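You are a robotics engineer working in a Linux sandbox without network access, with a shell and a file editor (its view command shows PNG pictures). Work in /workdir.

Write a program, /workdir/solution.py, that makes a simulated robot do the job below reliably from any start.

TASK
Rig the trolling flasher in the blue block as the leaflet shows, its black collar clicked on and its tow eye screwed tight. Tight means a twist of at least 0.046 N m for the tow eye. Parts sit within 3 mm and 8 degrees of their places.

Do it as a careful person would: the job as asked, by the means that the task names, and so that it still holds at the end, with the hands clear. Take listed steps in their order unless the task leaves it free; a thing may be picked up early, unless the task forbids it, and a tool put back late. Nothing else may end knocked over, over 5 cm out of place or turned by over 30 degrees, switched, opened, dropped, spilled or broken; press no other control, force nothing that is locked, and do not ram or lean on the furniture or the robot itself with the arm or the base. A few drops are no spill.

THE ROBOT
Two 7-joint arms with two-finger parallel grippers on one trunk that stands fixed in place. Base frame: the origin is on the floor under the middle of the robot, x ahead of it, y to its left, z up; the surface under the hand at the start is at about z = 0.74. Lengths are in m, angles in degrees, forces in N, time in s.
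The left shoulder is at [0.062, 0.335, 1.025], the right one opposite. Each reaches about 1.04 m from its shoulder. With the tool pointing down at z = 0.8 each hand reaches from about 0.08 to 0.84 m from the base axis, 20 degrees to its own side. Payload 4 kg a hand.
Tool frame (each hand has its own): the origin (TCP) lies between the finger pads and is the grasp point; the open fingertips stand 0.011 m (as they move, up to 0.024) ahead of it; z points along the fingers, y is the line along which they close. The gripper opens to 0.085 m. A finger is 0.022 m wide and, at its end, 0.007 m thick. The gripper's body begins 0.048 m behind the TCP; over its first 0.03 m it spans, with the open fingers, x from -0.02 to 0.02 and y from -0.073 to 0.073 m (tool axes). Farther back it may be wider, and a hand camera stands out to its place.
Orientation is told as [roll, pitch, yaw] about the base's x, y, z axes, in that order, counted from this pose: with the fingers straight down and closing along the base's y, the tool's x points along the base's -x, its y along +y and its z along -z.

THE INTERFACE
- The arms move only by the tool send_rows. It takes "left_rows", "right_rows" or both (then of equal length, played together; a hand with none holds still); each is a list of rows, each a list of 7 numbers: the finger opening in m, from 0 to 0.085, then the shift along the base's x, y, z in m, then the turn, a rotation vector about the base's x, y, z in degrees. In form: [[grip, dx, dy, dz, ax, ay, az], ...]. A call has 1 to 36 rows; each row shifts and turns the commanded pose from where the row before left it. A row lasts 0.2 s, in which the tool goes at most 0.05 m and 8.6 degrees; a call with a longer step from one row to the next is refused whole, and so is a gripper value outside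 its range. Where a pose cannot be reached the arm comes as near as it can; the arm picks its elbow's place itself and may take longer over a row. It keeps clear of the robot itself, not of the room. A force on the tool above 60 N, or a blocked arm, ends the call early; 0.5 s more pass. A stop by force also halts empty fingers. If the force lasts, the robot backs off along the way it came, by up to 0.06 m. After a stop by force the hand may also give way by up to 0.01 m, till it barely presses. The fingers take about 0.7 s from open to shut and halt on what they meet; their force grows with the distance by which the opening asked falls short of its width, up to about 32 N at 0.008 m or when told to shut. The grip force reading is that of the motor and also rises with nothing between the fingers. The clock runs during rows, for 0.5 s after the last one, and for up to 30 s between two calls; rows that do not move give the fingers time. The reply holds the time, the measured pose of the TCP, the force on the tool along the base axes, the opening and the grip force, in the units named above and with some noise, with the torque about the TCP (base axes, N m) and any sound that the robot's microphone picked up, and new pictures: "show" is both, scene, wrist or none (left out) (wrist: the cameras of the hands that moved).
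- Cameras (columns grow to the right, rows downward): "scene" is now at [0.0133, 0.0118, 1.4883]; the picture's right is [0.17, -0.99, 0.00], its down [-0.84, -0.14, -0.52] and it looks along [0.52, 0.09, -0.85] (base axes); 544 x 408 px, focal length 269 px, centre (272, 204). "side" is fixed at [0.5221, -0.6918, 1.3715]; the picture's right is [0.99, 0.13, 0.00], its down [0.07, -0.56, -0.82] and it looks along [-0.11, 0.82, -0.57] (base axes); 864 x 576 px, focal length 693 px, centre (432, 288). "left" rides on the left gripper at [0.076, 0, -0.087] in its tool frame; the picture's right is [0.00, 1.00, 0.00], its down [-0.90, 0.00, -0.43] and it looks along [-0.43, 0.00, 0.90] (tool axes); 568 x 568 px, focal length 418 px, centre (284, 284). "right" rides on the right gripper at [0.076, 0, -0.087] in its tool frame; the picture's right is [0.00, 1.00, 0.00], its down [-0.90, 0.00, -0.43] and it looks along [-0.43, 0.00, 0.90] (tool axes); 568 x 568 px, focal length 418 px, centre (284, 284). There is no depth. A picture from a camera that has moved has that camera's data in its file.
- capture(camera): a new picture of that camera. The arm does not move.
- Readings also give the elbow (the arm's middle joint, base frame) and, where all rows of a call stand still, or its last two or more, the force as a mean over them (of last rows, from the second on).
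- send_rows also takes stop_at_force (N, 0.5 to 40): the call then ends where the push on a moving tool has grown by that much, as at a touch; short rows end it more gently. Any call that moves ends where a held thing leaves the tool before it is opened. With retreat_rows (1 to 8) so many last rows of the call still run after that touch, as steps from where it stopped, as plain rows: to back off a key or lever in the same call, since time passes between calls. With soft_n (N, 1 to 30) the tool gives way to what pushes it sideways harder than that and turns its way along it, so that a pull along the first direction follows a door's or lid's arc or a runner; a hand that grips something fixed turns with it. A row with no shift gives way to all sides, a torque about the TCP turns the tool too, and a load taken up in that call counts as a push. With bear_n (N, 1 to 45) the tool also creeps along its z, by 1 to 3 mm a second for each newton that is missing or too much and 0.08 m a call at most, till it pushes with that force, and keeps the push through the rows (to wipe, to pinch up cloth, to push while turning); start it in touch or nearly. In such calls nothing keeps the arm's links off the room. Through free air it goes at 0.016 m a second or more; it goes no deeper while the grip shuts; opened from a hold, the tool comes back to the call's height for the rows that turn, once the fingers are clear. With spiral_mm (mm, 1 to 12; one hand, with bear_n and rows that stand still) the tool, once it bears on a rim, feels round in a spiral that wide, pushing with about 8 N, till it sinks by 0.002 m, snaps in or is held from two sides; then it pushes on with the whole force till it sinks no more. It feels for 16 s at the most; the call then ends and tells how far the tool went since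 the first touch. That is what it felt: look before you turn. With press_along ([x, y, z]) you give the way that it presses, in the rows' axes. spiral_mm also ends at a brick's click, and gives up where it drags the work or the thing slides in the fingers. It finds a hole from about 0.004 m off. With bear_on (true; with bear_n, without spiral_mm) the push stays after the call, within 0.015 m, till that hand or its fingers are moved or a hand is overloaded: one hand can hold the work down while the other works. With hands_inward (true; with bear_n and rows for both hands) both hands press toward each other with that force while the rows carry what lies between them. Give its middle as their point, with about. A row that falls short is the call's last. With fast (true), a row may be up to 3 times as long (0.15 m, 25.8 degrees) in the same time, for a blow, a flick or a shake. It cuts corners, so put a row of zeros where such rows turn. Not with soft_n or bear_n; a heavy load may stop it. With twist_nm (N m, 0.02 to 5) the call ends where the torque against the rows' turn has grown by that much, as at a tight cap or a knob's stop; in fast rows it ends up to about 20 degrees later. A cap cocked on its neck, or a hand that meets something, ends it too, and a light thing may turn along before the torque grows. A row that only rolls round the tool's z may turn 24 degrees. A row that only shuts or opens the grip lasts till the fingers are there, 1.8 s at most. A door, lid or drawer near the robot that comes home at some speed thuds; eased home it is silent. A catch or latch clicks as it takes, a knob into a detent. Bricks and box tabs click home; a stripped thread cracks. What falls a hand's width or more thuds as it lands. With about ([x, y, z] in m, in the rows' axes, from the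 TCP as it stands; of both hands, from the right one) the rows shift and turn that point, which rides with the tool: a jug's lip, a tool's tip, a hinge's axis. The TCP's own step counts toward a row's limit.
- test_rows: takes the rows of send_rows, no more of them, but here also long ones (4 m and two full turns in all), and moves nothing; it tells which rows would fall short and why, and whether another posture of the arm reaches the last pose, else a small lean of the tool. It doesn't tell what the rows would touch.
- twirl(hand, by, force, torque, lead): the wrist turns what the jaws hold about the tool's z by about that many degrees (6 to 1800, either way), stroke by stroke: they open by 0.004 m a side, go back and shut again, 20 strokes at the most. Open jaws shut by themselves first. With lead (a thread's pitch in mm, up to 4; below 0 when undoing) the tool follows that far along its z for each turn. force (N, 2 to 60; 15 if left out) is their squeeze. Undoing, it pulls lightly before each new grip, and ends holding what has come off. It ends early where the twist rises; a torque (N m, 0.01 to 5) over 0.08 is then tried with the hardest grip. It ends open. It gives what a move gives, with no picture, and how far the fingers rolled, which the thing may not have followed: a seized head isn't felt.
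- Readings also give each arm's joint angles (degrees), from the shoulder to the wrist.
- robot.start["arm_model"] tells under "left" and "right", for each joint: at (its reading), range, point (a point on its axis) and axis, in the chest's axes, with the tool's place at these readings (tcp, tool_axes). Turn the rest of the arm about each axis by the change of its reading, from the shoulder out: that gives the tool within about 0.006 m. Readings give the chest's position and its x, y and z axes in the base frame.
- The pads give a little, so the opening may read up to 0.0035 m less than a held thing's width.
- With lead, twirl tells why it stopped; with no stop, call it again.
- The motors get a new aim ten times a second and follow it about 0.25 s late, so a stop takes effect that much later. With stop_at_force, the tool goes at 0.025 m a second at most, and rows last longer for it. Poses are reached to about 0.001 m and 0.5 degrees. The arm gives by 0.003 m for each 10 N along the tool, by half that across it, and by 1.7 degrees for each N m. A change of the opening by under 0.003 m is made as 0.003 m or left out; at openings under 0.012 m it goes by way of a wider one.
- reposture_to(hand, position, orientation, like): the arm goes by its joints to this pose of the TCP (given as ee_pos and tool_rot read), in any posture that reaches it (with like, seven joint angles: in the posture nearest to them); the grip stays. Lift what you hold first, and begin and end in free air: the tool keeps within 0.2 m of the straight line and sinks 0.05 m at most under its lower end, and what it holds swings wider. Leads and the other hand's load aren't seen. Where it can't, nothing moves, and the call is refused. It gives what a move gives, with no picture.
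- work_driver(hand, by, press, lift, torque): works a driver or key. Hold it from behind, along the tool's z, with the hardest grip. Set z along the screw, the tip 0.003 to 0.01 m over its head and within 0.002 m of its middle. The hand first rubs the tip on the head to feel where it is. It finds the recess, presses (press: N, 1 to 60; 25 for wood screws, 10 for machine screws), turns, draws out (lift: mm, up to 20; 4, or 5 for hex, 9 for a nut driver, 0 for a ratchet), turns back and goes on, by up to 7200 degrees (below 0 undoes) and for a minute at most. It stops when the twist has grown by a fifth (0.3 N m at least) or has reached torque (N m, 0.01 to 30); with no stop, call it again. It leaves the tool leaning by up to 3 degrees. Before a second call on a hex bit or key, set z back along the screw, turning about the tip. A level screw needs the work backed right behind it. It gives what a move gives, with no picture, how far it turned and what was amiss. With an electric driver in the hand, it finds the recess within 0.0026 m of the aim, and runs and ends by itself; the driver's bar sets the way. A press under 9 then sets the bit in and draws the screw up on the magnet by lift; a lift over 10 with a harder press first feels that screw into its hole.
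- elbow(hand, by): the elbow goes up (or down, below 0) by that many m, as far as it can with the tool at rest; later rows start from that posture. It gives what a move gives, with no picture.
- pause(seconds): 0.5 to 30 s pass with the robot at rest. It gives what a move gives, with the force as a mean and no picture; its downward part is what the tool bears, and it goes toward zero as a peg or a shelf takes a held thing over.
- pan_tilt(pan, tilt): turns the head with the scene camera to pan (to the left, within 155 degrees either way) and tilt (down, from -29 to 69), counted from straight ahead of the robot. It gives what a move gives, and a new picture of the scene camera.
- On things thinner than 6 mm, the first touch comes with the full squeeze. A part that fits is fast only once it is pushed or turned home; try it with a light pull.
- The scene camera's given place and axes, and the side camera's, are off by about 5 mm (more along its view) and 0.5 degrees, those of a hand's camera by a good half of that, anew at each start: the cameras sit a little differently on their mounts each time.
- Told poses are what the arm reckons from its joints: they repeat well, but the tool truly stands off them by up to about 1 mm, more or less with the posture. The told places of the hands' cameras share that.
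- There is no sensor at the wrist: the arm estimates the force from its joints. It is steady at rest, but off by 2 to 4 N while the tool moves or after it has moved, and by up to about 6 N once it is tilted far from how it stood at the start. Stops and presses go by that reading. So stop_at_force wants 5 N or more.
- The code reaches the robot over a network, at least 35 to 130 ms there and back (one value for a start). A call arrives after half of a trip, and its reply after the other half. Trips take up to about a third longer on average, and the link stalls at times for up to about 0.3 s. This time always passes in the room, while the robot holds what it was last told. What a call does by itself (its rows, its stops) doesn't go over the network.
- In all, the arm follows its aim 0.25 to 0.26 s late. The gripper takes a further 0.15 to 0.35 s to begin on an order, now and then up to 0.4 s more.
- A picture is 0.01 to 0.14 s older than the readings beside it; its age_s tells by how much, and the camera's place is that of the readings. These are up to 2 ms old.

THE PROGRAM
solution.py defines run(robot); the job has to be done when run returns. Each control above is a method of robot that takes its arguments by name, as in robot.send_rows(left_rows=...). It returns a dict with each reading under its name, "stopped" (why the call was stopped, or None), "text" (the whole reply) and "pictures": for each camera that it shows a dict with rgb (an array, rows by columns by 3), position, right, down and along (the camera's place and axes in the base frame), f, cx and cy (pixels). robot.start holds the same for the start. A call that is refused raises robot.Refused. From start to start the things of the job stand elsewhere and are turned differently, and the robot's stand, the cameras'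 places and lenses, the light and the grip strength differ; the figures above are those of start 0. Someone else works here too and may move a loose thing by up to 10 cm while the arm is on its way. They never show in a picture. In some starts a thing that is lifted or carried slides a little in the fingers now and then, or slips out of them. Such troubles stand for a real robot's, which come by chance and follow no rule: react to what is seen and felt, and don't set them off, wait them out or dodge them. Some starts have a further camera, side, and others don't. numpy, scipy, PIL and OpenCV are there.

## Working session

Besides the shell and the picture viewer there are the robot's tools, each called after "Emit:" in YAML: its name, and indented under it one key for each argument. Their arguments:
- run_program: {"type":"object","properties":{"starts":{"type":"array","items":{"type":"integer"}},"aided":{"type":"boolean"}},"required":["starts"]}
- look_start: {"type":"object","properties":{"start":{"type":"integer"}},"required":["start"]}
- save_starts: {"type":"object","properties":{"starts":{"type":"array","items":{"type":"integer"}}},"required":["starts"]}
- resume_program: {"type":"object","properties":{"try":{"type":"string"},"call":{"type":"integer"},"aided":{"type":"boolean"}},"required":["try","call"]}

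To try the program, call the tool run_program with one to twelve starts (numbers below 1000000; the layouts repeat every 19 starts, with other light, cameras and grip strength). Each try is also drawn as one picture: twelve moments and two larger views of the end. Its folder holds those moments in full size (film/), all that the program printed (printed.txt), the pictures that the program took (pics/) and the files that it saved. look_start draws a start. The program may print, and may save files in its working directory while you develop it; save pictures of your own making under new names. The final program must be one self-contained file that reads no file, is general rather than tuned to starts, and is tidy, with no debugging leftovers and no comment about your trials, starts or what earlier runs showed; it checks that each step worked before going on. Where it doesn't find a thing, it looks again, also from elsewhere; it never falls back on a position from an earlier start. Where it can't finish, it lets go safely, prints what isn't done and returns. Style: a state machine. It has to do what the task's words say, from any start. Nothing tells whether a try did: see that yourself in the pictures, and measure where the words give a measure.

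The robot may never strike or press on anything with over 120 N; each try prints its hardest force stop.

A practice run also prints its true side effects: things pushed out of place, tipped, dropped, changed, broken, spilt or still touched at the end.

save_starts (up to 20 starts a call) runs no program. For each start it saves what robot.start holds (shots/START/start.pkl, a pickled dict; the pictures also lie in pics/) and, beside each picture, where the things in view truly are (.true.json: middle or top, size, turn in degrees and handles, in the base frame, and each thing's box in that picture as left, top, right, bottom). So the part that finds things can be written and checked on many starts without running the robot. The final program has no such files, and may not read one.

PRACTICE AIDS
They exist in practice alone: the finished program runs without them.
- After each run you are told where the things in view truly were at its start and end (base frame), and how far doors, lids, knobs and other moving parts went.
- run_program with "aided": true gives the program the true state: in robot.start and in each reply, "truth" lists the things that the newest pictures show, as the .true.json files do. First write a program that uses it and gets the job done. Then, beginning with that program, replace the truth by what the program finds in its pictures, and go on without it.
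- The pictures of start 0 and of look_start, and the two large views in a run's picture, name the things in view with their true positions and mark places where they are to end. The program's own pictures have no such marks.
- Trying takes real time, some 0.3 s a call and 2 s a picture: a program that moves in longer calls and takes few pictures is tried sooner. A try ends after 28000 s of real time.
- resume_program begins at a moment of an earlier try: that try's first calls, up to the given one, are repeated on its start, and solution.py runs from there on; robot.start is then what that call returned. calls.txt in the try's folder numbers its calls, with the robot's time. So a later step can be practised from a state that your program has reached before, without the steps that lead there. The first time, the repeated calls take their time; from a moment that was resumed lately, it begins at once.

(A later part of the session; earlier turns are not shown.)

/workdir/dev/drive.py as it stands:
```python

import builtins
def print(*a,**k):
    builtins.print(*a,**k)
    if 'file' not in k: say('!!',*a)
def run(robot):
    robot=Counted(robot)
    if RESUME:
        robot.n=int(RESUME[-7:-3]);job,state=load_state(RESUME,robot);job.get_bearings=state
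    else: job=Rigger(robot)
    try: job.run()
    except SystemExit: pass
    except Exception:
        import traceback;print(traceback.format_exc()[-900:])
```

View /tmp/m.png

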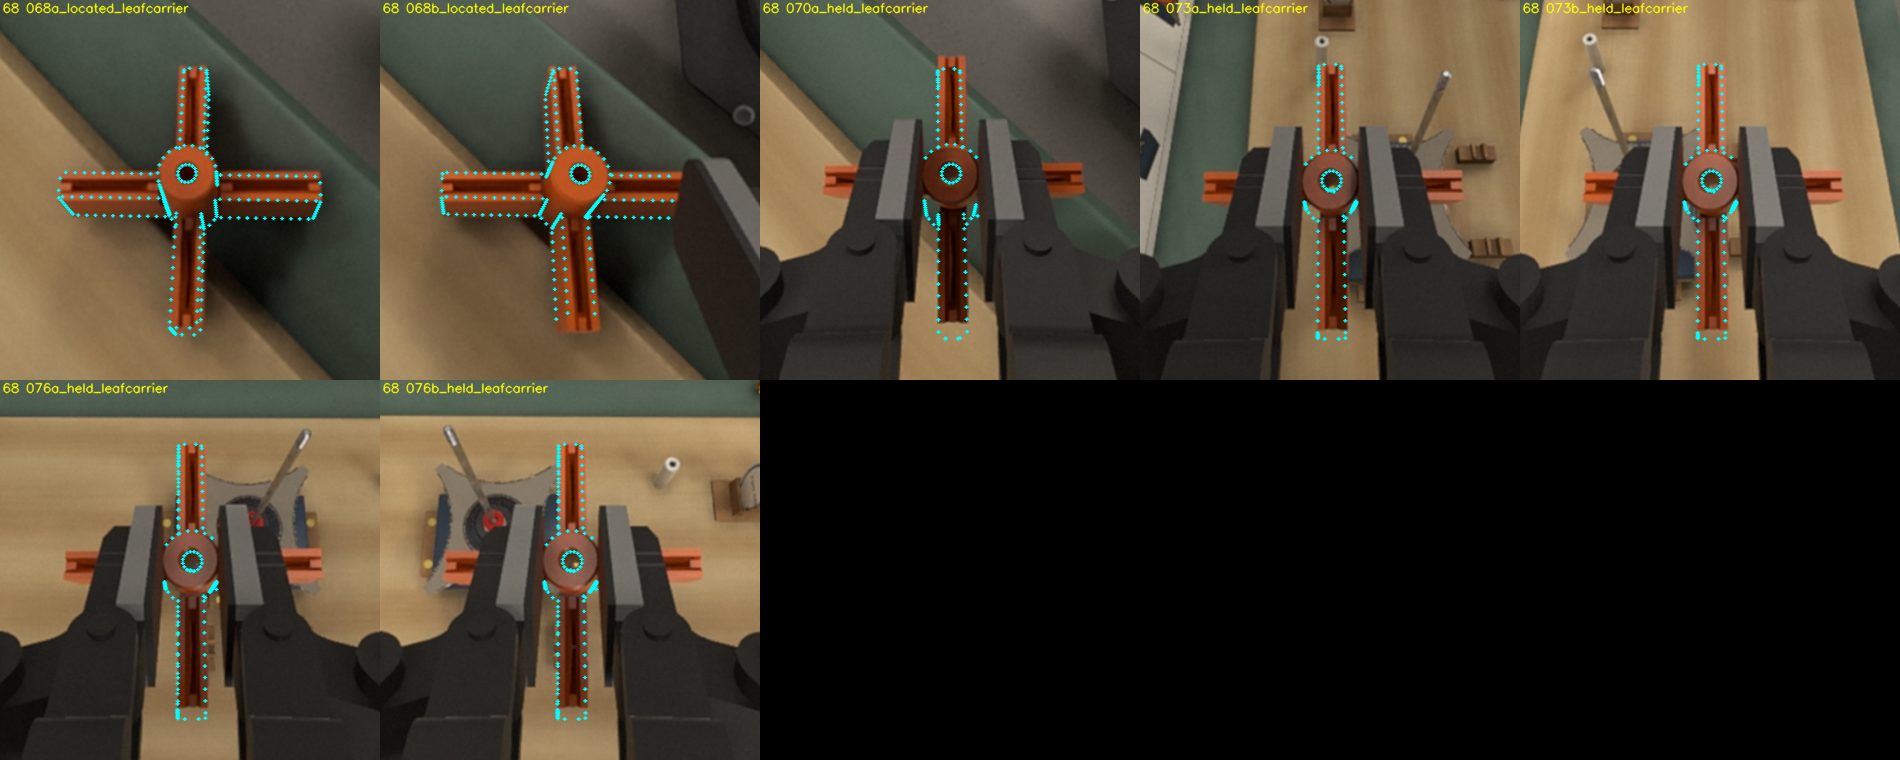

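View /tmp/m2.png

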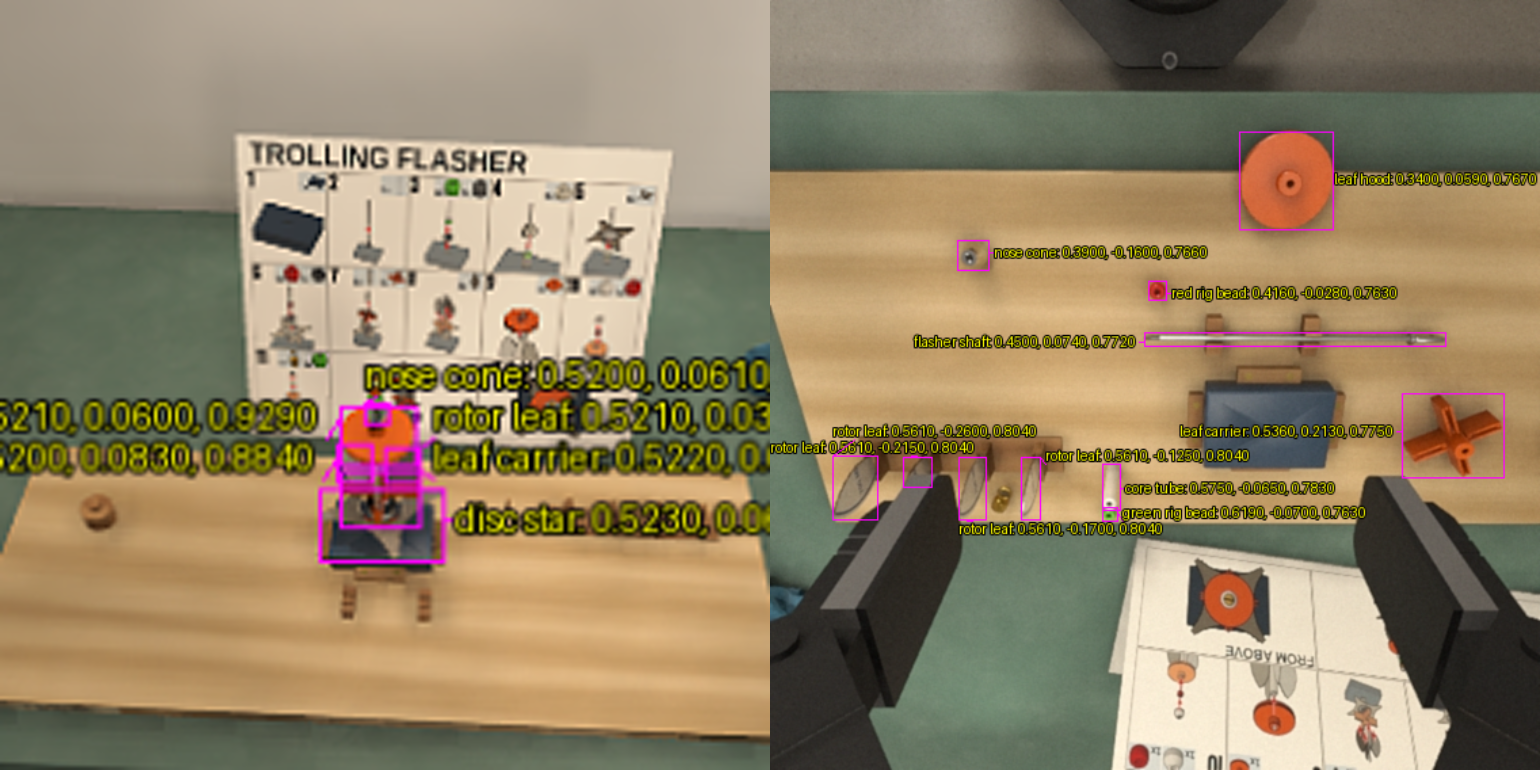

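```bash
cd /workdir && wc -l src/* && cat mk.sh
```

```text
   135 src/a_geom.py
   329 src/b_arm.py
   332 src/c_shapes.py
   195 src/d_world.py
   301 src/e2_survey.py
   174 src/e_motion.py
   113 src/f_grasp.py
   899 src/g_job.py
  2478 total
#!/bin/bash
# usage: mk.sh [UNTIL] [RESUME file]
cd /workdir
(cat src/*.py dev/dbg.py; echo "UNTIL=${1:-99};RESUME='${2:+/workdir/$2}'"; cat ${DRIVE:-dev/drive.py}) > solution.py
python3 -c "exec(open('/workdir/solution.py').read())"
```

```bash
cd /workdir && sed -n 1,420p src/g_job.py
```

```text
# ---------------------------------------------------------------- the job

ORDER = ["shaft", "keel weight", "green bead", "star bush", "disc star", "collar", "red bead", "leaf carrier", "core tube",
         "leaf", "leaf", "leaf", "leaf", "leaf hood", "red bead", "nose cone", "green bead", "tow eye"]
TAB_DEPTH = 18.5 * MM
LEAF_SEAT = np.array([22, 0, 3]) * MM
CRAMPED = 0.1  # from the shaft, where the hand has no room once the star is on
TRIES = 7  # for each step
SLIDING_GRIP = 0.03  # the opening with which two fingertips slide a flat part
TIGHT = 0.07  # N m; 0.046 are asked for
PITCH = 0.7  # mm
PLAIN = 0.22  # how plainly a picture has to show a part on the rig


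class Rigger(Mover):
    """The job as a state machine: each state does one thing, checks it, and returns the next state."""

    def __init__(self, robot):
        super().__init__(robot)
        self.part = self.grasp = self.arm = None
        self.block = self.shaft = self.side = None
        self.sweeps = self.troubles = self.handlings = 0
        self.clicked = self.felt = False
        self.misleading, self.useless = [], []

    def run(self):
        state = self.get_bearings
        while state:
            try:
                state = state()
            except (Trouble, self.robot.Refused) as trouble:
                print("Step %d: %s." % (len(self.rig) + 1, trouble))
                self.troubles += 1
                state = self.recover if self.troubles < TRIES else self.finish
            checkpoint(self, state)

    @property
    def rig(self):
        return self.bench.rig if self.bench else []

    def rigged(self, shape):
        return [thing for thing in self.rig if thing.shape is shape]

    # ------------------------------------------------------------ looking round

    def get_bearings(self):
        """Finds the hands' cameras and the board. Till it is surveyed, all that is low over the board counts as taken."""
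        pictures = self.robot.start["pictures"]
        self.bench = Bench(find_board(fixed_view(pictures["scene"])))
        self.bench.fixtures = [Body(BOARD, self.bench.board.shifted(UP * 0.18))]
        for arm in self.arms:
            arm.mount, share = find_mount(pictures[arm.name])
            log(arm, "mount %.2f" % share)
        return self.survey

    def survey(self):
        """Finds all the parts that are not yet on the rig; if one is missing, with a second set of pictures."""
        if self.arm and self.arm.load:
            return self.place()
        views = []
        for _ in range(2):
            views += self.sweep(self.sweeps)
            self.sweeps += 1
            if views and self.find_things(views):
                break
        return self.next_part

    def find_things(self, views):
        """Puts what the pictures show on the bench, and tells whether that is all and beyond doubt."""
        first, bench = self.block is None, self.bench
        if first:
            board = best_move(BOARD, bench.board, views, shifts(*LEVEL * 0.03))
            bench = Bench(fit(BOARD, board, views, [0.01, 0.01, 0.0001], [0.01, 0.01, 2])[0])
        search = Search(bench, views, bench.board([0.06, 0, 0]), np.array([0.3, 0.56]), 2 * MM, self.misleading)
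        search.explain(*bench.rig, *[body for body in bench.fixtures if body.shape in (LEAFLET, STANDS[LEAFLET])])
        bench.loose = [thing for thing in bench.loose if self.still_there(search, thing)]
        search.explain(*bench.loose)
        needed, complete = ORDER[len(bench.rig):] + ["leaflet", "block"] * first, True
        for kind in KINDS.values():
            for _ in range(needed.count(kind.name) - sum(thing.kind is kind for thing in bench.loose)):
                thing, quality = search.find(kind) if first else self.find_lost(search, kind)
                note("survey", thing, None, quality, views if kind.shape is EYE or not first else [])
                complete &= quality > kind.sure
                if quality > (1 if first else 0.6) * kind.sure:
                    (bench.loose if kind.name in ORDER else bench.fixtures).append(thing)
                    search.explain(thing)
                    if first and kind.shape in STANDS and thing.stands:
                        bench.fixtures.append(Body(STANDS[kind.shape], thing.pose))
                        search.explain(bench.fixtures[-1])
            if kind.shape is LEAFLET:
                search.explain_room()
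        blocks = [body for body in bench.fixtures if body.shape is BLOCK]
        if blocks and (complete or self.sweeps > 1):
            self.bench, self.block = bench, blocks[0]
        return complete

    @staticmethod
    def still_there(search, thing):
        quality, pose = search.rate(thing.kind, thing.pose)
        note("kept", thing, None, quality, [])
        thing.measured = False
        return quality > thing.kind.sure and norm(pose(thing.shape.middle) - thing.middle) < 0.006

    def stands(self, shape):
        return [body for body in self.bench.fixtures if body.shape is STANDS[shape]]

    def free_stands(self, shape):
        loads = [arm.load for arm in self.arms]
        taken = [thing.pose.p for thing in self.bench.loose if thing.perched and thing not in loads]
        return [stand for stand in self.stands(shape) if all(norm(place - stand.pose.p) > 0.015 for place in taken)]

    def find_lost(self, search, kind):
        """A part that is not where it was, and how well it fits the pictures. A leaf may be back in the rack."""
        options = [search.find(kind, fallen=True)]
        for stand in self.free_stands(LEAF) if kind.shape is LEAF else ():
            quality, pose = search.rate(kind, stand.pose)
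            options.append((Thing(kind, pose), quality))
        return max(options, key=lambda option: option[1])

    def find_again(self, thing, views):
        """A closer measure of a thing that should be in these pictures; None if it is not."""
        kind, prior = thing.kind, thing.pose
        if thing.perched:
            rough = best_move(kind.shape, prior, views, shifts(*LEVEL * 0.006))
            pose, quality = fit(kind.shape, rough, views, [0.003, 0.003, 0.001], [1, 1, 4], pivot=UP * kind.hold)
        elif kind.shape is SHAFT:
            pose, quality = fit_fallen_shaft(prior, views)
        else:
            search = Search(self.bench, views, thing.middle, kind.shape.radius + 0.02, MM)
            search.explain(*[body for body in self.bench.bodies(thing) if body.cloud[:, 2].max() > thing.middle[2] + 0.015 or not kind.perch])
            found, quality = search.find(kind, thing.fallen, [prior])
            pose = found.pose
            if kind.shape is LEAF:
                pose = read_leaf(pose, views)
        note("located", Thing(kind, pose), prior, quality, views)
        return pose if quality > (0.5 if thing.perched else 0.8 * kind.sure) else None

    # ------------------------------------------------------------ choosing and taking

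    def next_part(self):
        """Picks the part that is due. Before the star makes the rig wide, what lies close round it is cleared away."""
        if len(self.rig) == len(ORDER):
            return self.finish
        loose = sorted(self.bench.loose, key=lambda thing: self.from_block(thing.middle) * (-1 if thing.perched else 1))
        due = [thing for thing in loose if self.is_due(thing)]
        if not due:
            raise Trouble("the %s is not to be seen" % ORDER[len(self.rig)])
        if due[0].shape is STAR and self.troubles < 3:
            due = [thing for thing in loose if self.from_block(thing.middle) < CRAMPED and not thing.kind.perch] or due
        self.part = due[self.troubles // 3 % len(due)]
        return self.approach

    def is_due(self, thing):
        return thing.kind.name == ORDER[len(self.rig)]

    def from_block(self, point):
        return norm((point - self.block.pose.p)[:2])

    def strain(self, arm, pose):
        """How awkward a pose is for an arm."""
        wrist = arm.chain.wrist(pose)
        az, tilt = hand_angles(pose.R)
        askew = abs(wrap(az - azimuth(wrist)))
        straight = max(0, 30 - askew) / 10 * (tilt > 40)
        crossed = max(0, -(wrist + arm.chain.shoulder)[1] * np.sign(arm.chain.shoulder[1]) - 0.03) / 0.05
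        return (max(0, askew - 70) / (20 if tilt > 25 else 50) + straight + crossed + max(0, norm(wrist) - 0.63) / 0.02
                + max(0, 0.36 - norm(wrist)) / 0.02 + max(0, 0.2 - (wrist + arm.chain.shoulder)[0]) / 0.03)

    def effort(self, arm, pose):
        """The strain of a pose, and the bother of turning the hand to it or of changing hands."""
        return self.strain(arm, pose) + (angle_between(pose.R, arm.aim.R) / 90 if arm is self.arm else 3)

    def grasps(self, part):
        """The arms and grasps that can take a part, the best first; once it is measured, rather those at hand."""
        bench = self.bench
        cloud, options = np.concatenate([bench.cloud(self.part), bench.rim_near(part)]), []
        for grasp in grasps_of(part, bench.floor(part.middle)):
            pose, boxes = grasp.pose @ grasp.tool, hand_boxes(spread_for(grasp.width))
            if bench.headroom(pose, boxes) < (0.8 if part.flat else -0.5) * MM:
                continue
            gap = min(bench.room(pose.shifted(part.way_off * z), boxes, cloud) for z in (0, 0.012, 0.025, 0.045, 0.07))
            if gap > 1.0 * MM:
                cost = grasp.cost + max(0, 0.012 - gap) / 0.002 + max(0, 0.004 - gap) / 0.0005
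                options += [(cost + self.effort(arm, pose) - 3 * self.at_hand(arm, pose), arm, grasp) for arm in self.arms]
        for _, arm, grasp in sorted(options, key=lambda option: option[0])[:12 if part.flat else None]:
            pose = grasp.pose @ grasp.tool
            if self.reaches(arm, pose.shifted(part.way_off * 0.08), pose) and self.leads_on(arm, grasp):
                yield arm, grasp

    def at_hand(self, arm, pose):
        return self.part.measured and arm is self.arm and angle_between(pose.R, arm.aim.R) < 20

    def leads_on(self, arm, grasp):
        """Whether the arm can go on with a grasp: to a stand, to the block, or to the shaft from straight above."""
        if not grasp.final:
            return not self.part.flat or any(self.ways_back(arm, grasp.tool.inverse(), grasp.width))
        if self.part.shape is SHAFT:
            return any(self.reaches(arm, *poses) for poses in self.ways_to_block(arm, grasp.tool.inverse()))
        if self.part.shape not in (EYE, LEAF):
            return True
        return norm(arm.chain.wrist(Pose(self.shaft.pose(UP * (SHAFT.height + 0.04)), hand(0, 0)))) < 0.715

    def approach(self):
        """Goes over the part and measures it closely; if that calls for another grasp, goes there anew."""
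        part = self.part
        self.handlings += 1
        if self.handlings % 20 == 0:
            raise Trouble("the %s does not come to lie as it should" % part.kind.name)
        for arm, grasp in itertools.islice(self.grasps(part), 20):
            if self.at_hand(arm, grasp.pose @ grasp.tool):
                self.grasp = grasp
                return self.take
            if self.inspect(arm, grasp.pose @ grasp.tool, grasp.pose(grasp.spot)):
                return self.approach
        views = [(arm, Pose(part.middle + UP * 0.015, hand(az, tilt)))
                 for arm in self.arms * (not part.measured) for az in range(-180, 180, 30) for tilt in (10, 40)]
        for arm, pose in sorted(views, key=lambda view: self.effort(*view) + lean(-view[1].axis) / 20):
            if self.inspect(arm, pose, part.middle):
                return self.approach
        if part.flat and part.measured:
            return self.slide_flat
        raise Trouble("there is no way to take the %s" % part.kind.name)

    def looks_over(self, pose, lowest):
        """Openings, each with two poses over a pose of the hand, in which it touches nothing and its camera sees the part."""
        cloud, narrow = self.bench.cloud(), min(OPEN, 2 * self.part.shape.radius + 0.02)
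        for rise, (opening, first, second) in itertools.product(
                lowest + np.arange(0, 0.1, 0.02), ((OPEN, 0.028, -0.02), (narrow, 0.04, 0), (narrow, -0.04, 0), (narrow, 0, 0))):
            looks = [pose.shifted(UP * (rise + z) + side * pose.R[:, 1]) for z, side in ((0.03, first), (0.01, second))]
            path, boxes = spread([*looks, pose.shifted(UP * (rise + 0.01))]), hand_boxes(opening)
            if all(self.bench.room(each, boxes, cloud) > 0.005 for each in path):
                yield opening, looks

    def inspect(self, arm, pose, spot):
        """Measures the part from two places over a pose of the hand, and tells whether the arm got there."""
        part = self.part
        lowest = max(0.02, part.cloud[:, 2].max() - spot[2] + 0.012)
        for arm.grip, looks in itertools.islice(self.looks_over(pose, lowest), 3):
            if self.reaches(arm, *looks, pose):
                if arm.grip < arm.opening - 0.005:
                    arm.move(rest=3)
                if self.go(arm, looks[0], [looks[1], pose]):
                    break
        else:
            return False
        self.arm = arm
        pose = self.find_again(part, [arm.look(), arm.look(looks[1])])
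        if not pose:
            self.bench.forget(part)
            self.misleading.append(part.middle)
            raise Trouble("the %s is not where it was" % part.kind.name)
        for stand in self.stands(part.shape) if part.perched else ():
            if norm(stand.pose.p - part.pose.p) < 0.015:
                stand.pose = pose
        part.measured, part.pose = norm(pose(part.shape.middle) - part.middle) < 0.012, pose
        return True

    def take(self):
        arm, part, grasp = self.arm, self.part, self.grasp
        part.pose = grasp.pose
        pose, up = part.pose @ grasp.tool, part.way_off
        arm.grip = spread_for(grasp.width)
        arm.move(pose.shifted(up * (arm.aim.p[2] - pose.p[2])), rest=2)
        arm.settle(pose.shifted(up * 0.016), grasp.pinch, rise=6 * MM)
        if not arm.slide(up * ((pose.p - arm.pose.p) @ up), step=0.003, stop_at_force=10) and arm.pose.p[2] > pose.p[2] + 2.5 * MM:
            raise Trouble("the fingers met something beside the %s" % part.kind.name)
        arm.set_grip(0.0, rest=3)
        log(arm, "shut", pose)
        if not max(-0.004, -grasp.width / 2) < arm.opening - grasp.width < 0.003:
            arm.set_grip(spread_for(max(arm.opening, grasp.width)), rest=3)
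            raise Trouble("the %s is not between the fingers" % part.kind.name)
        held = arm.pose.inverse() @ part.pose
        arm.load, arm.held, arm.width = part, held.shifted([0, -held(grasp.spot)[1], 0]), arm.opening
        self.check_hold([arm.look(arm.aim.shifted(up * 0.01), arm.aim.shifted(up * 0.045), step=0.012)])
        return self.place()

    def place(self):
        """The state that puts the held part in its place, or down if it is not yet due or needs another grip."""
        if not (self.grasp.final and self.is_due(self.part)):
            return self.lay_aside()
        return {SHAFT: self.stand_shaft, LEAF: self.slot_leaf, EYE: self.start_eye}.get(self.part.shape, self.thread)

    def check_hold(self, views):
        """Measures how the part sits between the fingers, where it may have slid."""
        arm, shape, spot = self.arm, self.part.shape, self.grasp.spot
        if self.part.kind.perch:
            return
        views, prior = [view.in_hand() for view in views], arm.held
        arm.held, share = fit(shape, prior, views, [0.001, 0.0003, 0.001], [1, 3, 1], reaches=(5, 3, 2, 2), pivot=spot)
        across = np.cross([0, 1, 0], unit(prior(spot) - arm.mount.p))
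        slid = best_move(shape, prior, views, np.array([[*across * 0.005, 0, 0, 0], [0, 0, 0, 0, 0.35, 0]]), spot)
        slid, slid_share = fit(shape, slid, views, [0.002, 0.0003, 0.002], [1, 5, 1], reaches=(5, 3, 2, 2), pivot=spot)
        note("slid", Thing(self.part.kind, slid), prior, slid_share, [])
        if slid_share > share + 0.08:
            arm.held, share = slid, slid_share
        note("held", Thing(self.part.kind, arm.held), prior, share, views)

    def check_rim_hold(self, view):
        """Measures how a leaf or the star sits when held by its rim: it can slide in its plane and swing about the pads."""
        arm, shape = self.arm, self.part.shape
        views, axle = [view.in_hand(arm.held)], arm.held.R[1]
        along = np.cross(axle, [0, 1, 0] if shape is LEAF else UP)
        moves = np.array([[*along * 0.012, 0, 0, 0], [0, 0, 0, *axle * 0.3]])
        rough = best_move(shape, Pose(), views, moves, self.grasp.spot)
        pose, share = fit(shape, rough, views, (0.02 + 2 * abs(along) + 0.3 * abs(axle)) * MM, 1 + 3 * abs(axle), pivot=self.grasp.spot)
        note("held", Thing(self.part.kind, arm.held @ pose), arm.held, share, [view.in_hand()])
        arm.held = arm.held @ pose

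    def let_go(self, pose):
        """Opens the fingers on the part where it now stands."""
        arm = self.arm
        arm.load, arm.lost, self.part.pose, self.part.measured = None, None, pose, False
        arm.set_grip(spread_for(arm.width), rest=3)

    def free_spots(self, least=0.02):
        """Bare places on the board, with the gap that the part would leave there to the nearest thing."""
        grid = np.mgrid[-1:1.01:0.1, -1:1.01:0.05].reshape(2, -1).T * (self.bench.half - 0.035)
        spots, cloud = self.bench.board(np.c_[grid, np.zeros(len(grid))]), self.bench.cloud(self.part)
        gaps = cKDTree(cloud[:, :2]).query(spots[:, :2])[0] - self.part.shape.radius
        return [(spot, gap) for spot, gap in zip(spots, gaps) if gap > least and self.from_block(spot) > 1.4 * CRAMPED]

    def set_down(self):
        """Puts a part on a bare spot: upright if the hand can turn it so, else on its side."""
        arm, part = self.arm, self.part
        boxes, cloud = hand_boxes(spread_for(arm.width)), self.bench.cloud(part)
        _, over_origin, stands = landing(part.kind, arm.held, arm.width)
        options = []
        for spot, gap in self.free_spots():
            for az in azimuth(spot - arm.chain.shoulder) + np.array([0, 50, -50, 90, -90]):
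                pose = Pose(at_height(spot, BOARD_Z), spin(az)) @ over_origin
                cost = self.effort(arm, pose) + max(0, 0.06 - gap) / 0.008 + abs(spot[1] - self.bench.board.p[1]) / 0.15
                options.append((cost + max(0, 0.06 - self.bench.inset(spot)) / 0.02, pose))
        for _, pose in sorted(options, key=lambda option: option[0])[:600]:
            if min(self.bench.room(pose.shifted(UP * z), boxes, cloud) for z in (0, 0.03, 0.06)) > 0.012:
                if self.reaches(arm, pose.shifted(UP * 0.08), pose) and self.go(arm, pose.shifted(UP * 0.03), [pose]):
                    break
        else:
            raise Trouble("there is no room to set the %s down" % part.kind.name)
        arm.move(pose.shifted(UP * 0.008), step=0.01)
        self.lower(0.012, step=0.001, force=6)
        log(arm, "set down", pose)
        landed = arm.pose @ arm.held
        axes = swing(landed.axis, UP) @ landed.R if stands else landed.R
        self.let_go(part.shape.resting(axes, landed(part.shape.middle), BOARD_Z))
        part.fallen = True
        arm.slide(UP * (part.shape.height + 0.02), step=0.012)
        return self.approach if self.is_due(part) else self.next_part

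    def ways_back(self, arm, held, width):
        """The places on the free stands to which the arm can bring a part that it holds so, the easiest first."""
        shape, boxes, cloud, options = self.part.shape, hand_boxes(spread_for(width)), self.bench.cloud(self.part), []
        for stand, angle in itertools.product(self.free_stands(shape), range(0, 360, 30 if shape is STAR else 180)):
            place = stand.pose @ Pose(R=spin(angle))
            goal = place @ held.inverse()
            gap = min(self.bench.headroom(goal, boxes), *[self.bench.room(goal.shifted(UP * z), boxes, cloud) for z in (0, 0.025, 0.05)])
            if gap > 3 * MM:
                options.append((self.strain(arm, goal) + max(0, 0.015 - gap) / 0.003, place, goal))
        for _, place, goal in sorted(options, key=lambda option: option[0]):
            if self.reaches(arm, goal.shifted(UP * 0.08), goal):
                yield place

    def put_back(self):
        """Puts a leaf, the star or the shaft on its stand, from where it can be taken with the right grip."""
        arm, part = self.arm, self.part
        for place in self.ways_back(arm, arm.held, arm.width):
            goal = place @ arm.held.inverse()
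            if self.go(arm, goal.shifted(UP * 0.04), [goal]):
                break
        else:
            return self.set_down
        if not self.grasp.final:
            self.check_rim_hold(arm.look())
        mouth = 0.022 if part.shape is LEAF else 0.014
        for aside in (0, 1.5, -1.5, 3, -3):
            arm.settle(place.shifted(UP * mouth + place.R[:, 1] * aside * MM) @ arm.held.inverse(), arm.held.p, rise=6 * MM)
            note("over", Thing(part.kind, arm.pose @ arm.held), None, 0, [arm.look()])
            foot = self.lower(mouth + 0.002, step=0.0012, force=6)
            log(arm, "back %.1f" % ((foot - place.p)[2] / MM))
            if part.shape is not LEAF or foot[2] < place.p[2] + 0.006:
                break
            arm.slide(UP * 0.01, step=0.004)
        else:
            raise Trouble("the leaf does not go into the rack")
        self.let_go(place)
        part.fallen = part.shape is not LEAF
        arm.slide(UP * 0.03 - (0.03 * arm.aim.axis if part.shape is LEAF else 0), step=0.008)
        return self.approach

    def lower(self, distance, down=-UP, step=0.0015, force=7):
        """Lowers the held part till it meets something, and tells where its foot is then."""
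        self.arm.slide(down * distance, step=step, stop_at_force=force)
        return self.arm.pose(self.arm.held.p)

    def count_in(self):
        """Takes the part as done."""
        self.bench.forget(self.part)
        self.rig.append(self.part)
        self.troubles, self.handlings, self.misleading, self.useless = 0, 0, [], []
        return self.next_part

    # ------------------------------------------------------------ a leaf or the star that lies flat

    def edge_places(self):
        """Turns and shifts that make the flat part jut out over the board's edge, a leaf with its top end; the nearest first."""
        part, options = self.part, []
        for point in self.bench.rim[3::7]:
            out = self.bench.outward(point)
            angle = wrap(out - azimuth(part.pose.axis)) if part.shape is LEAF else wrap(out - part.pose.yaw, 90)
            shift = (point - 0.007 * heading(out) - part.middle) * [1, 1, 0]
            if norm(shift) < 0.012 and abs(angle) < 8 and self.bench.inset(part.middle) < 0.011:
                self.useless.append(point)
            options.append((norm(shift) / 0.05 + abs(angle) / 90, point, angle, shift))
        return [(angle, shift) for _, point, angle, shift in sorted(options, key=lambda option: option[0]) if self.untried(point)]

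    def untried(self, place):
        return all(norm(place - each) > 0.035 for each in self.useless)

    def slides(self):
```

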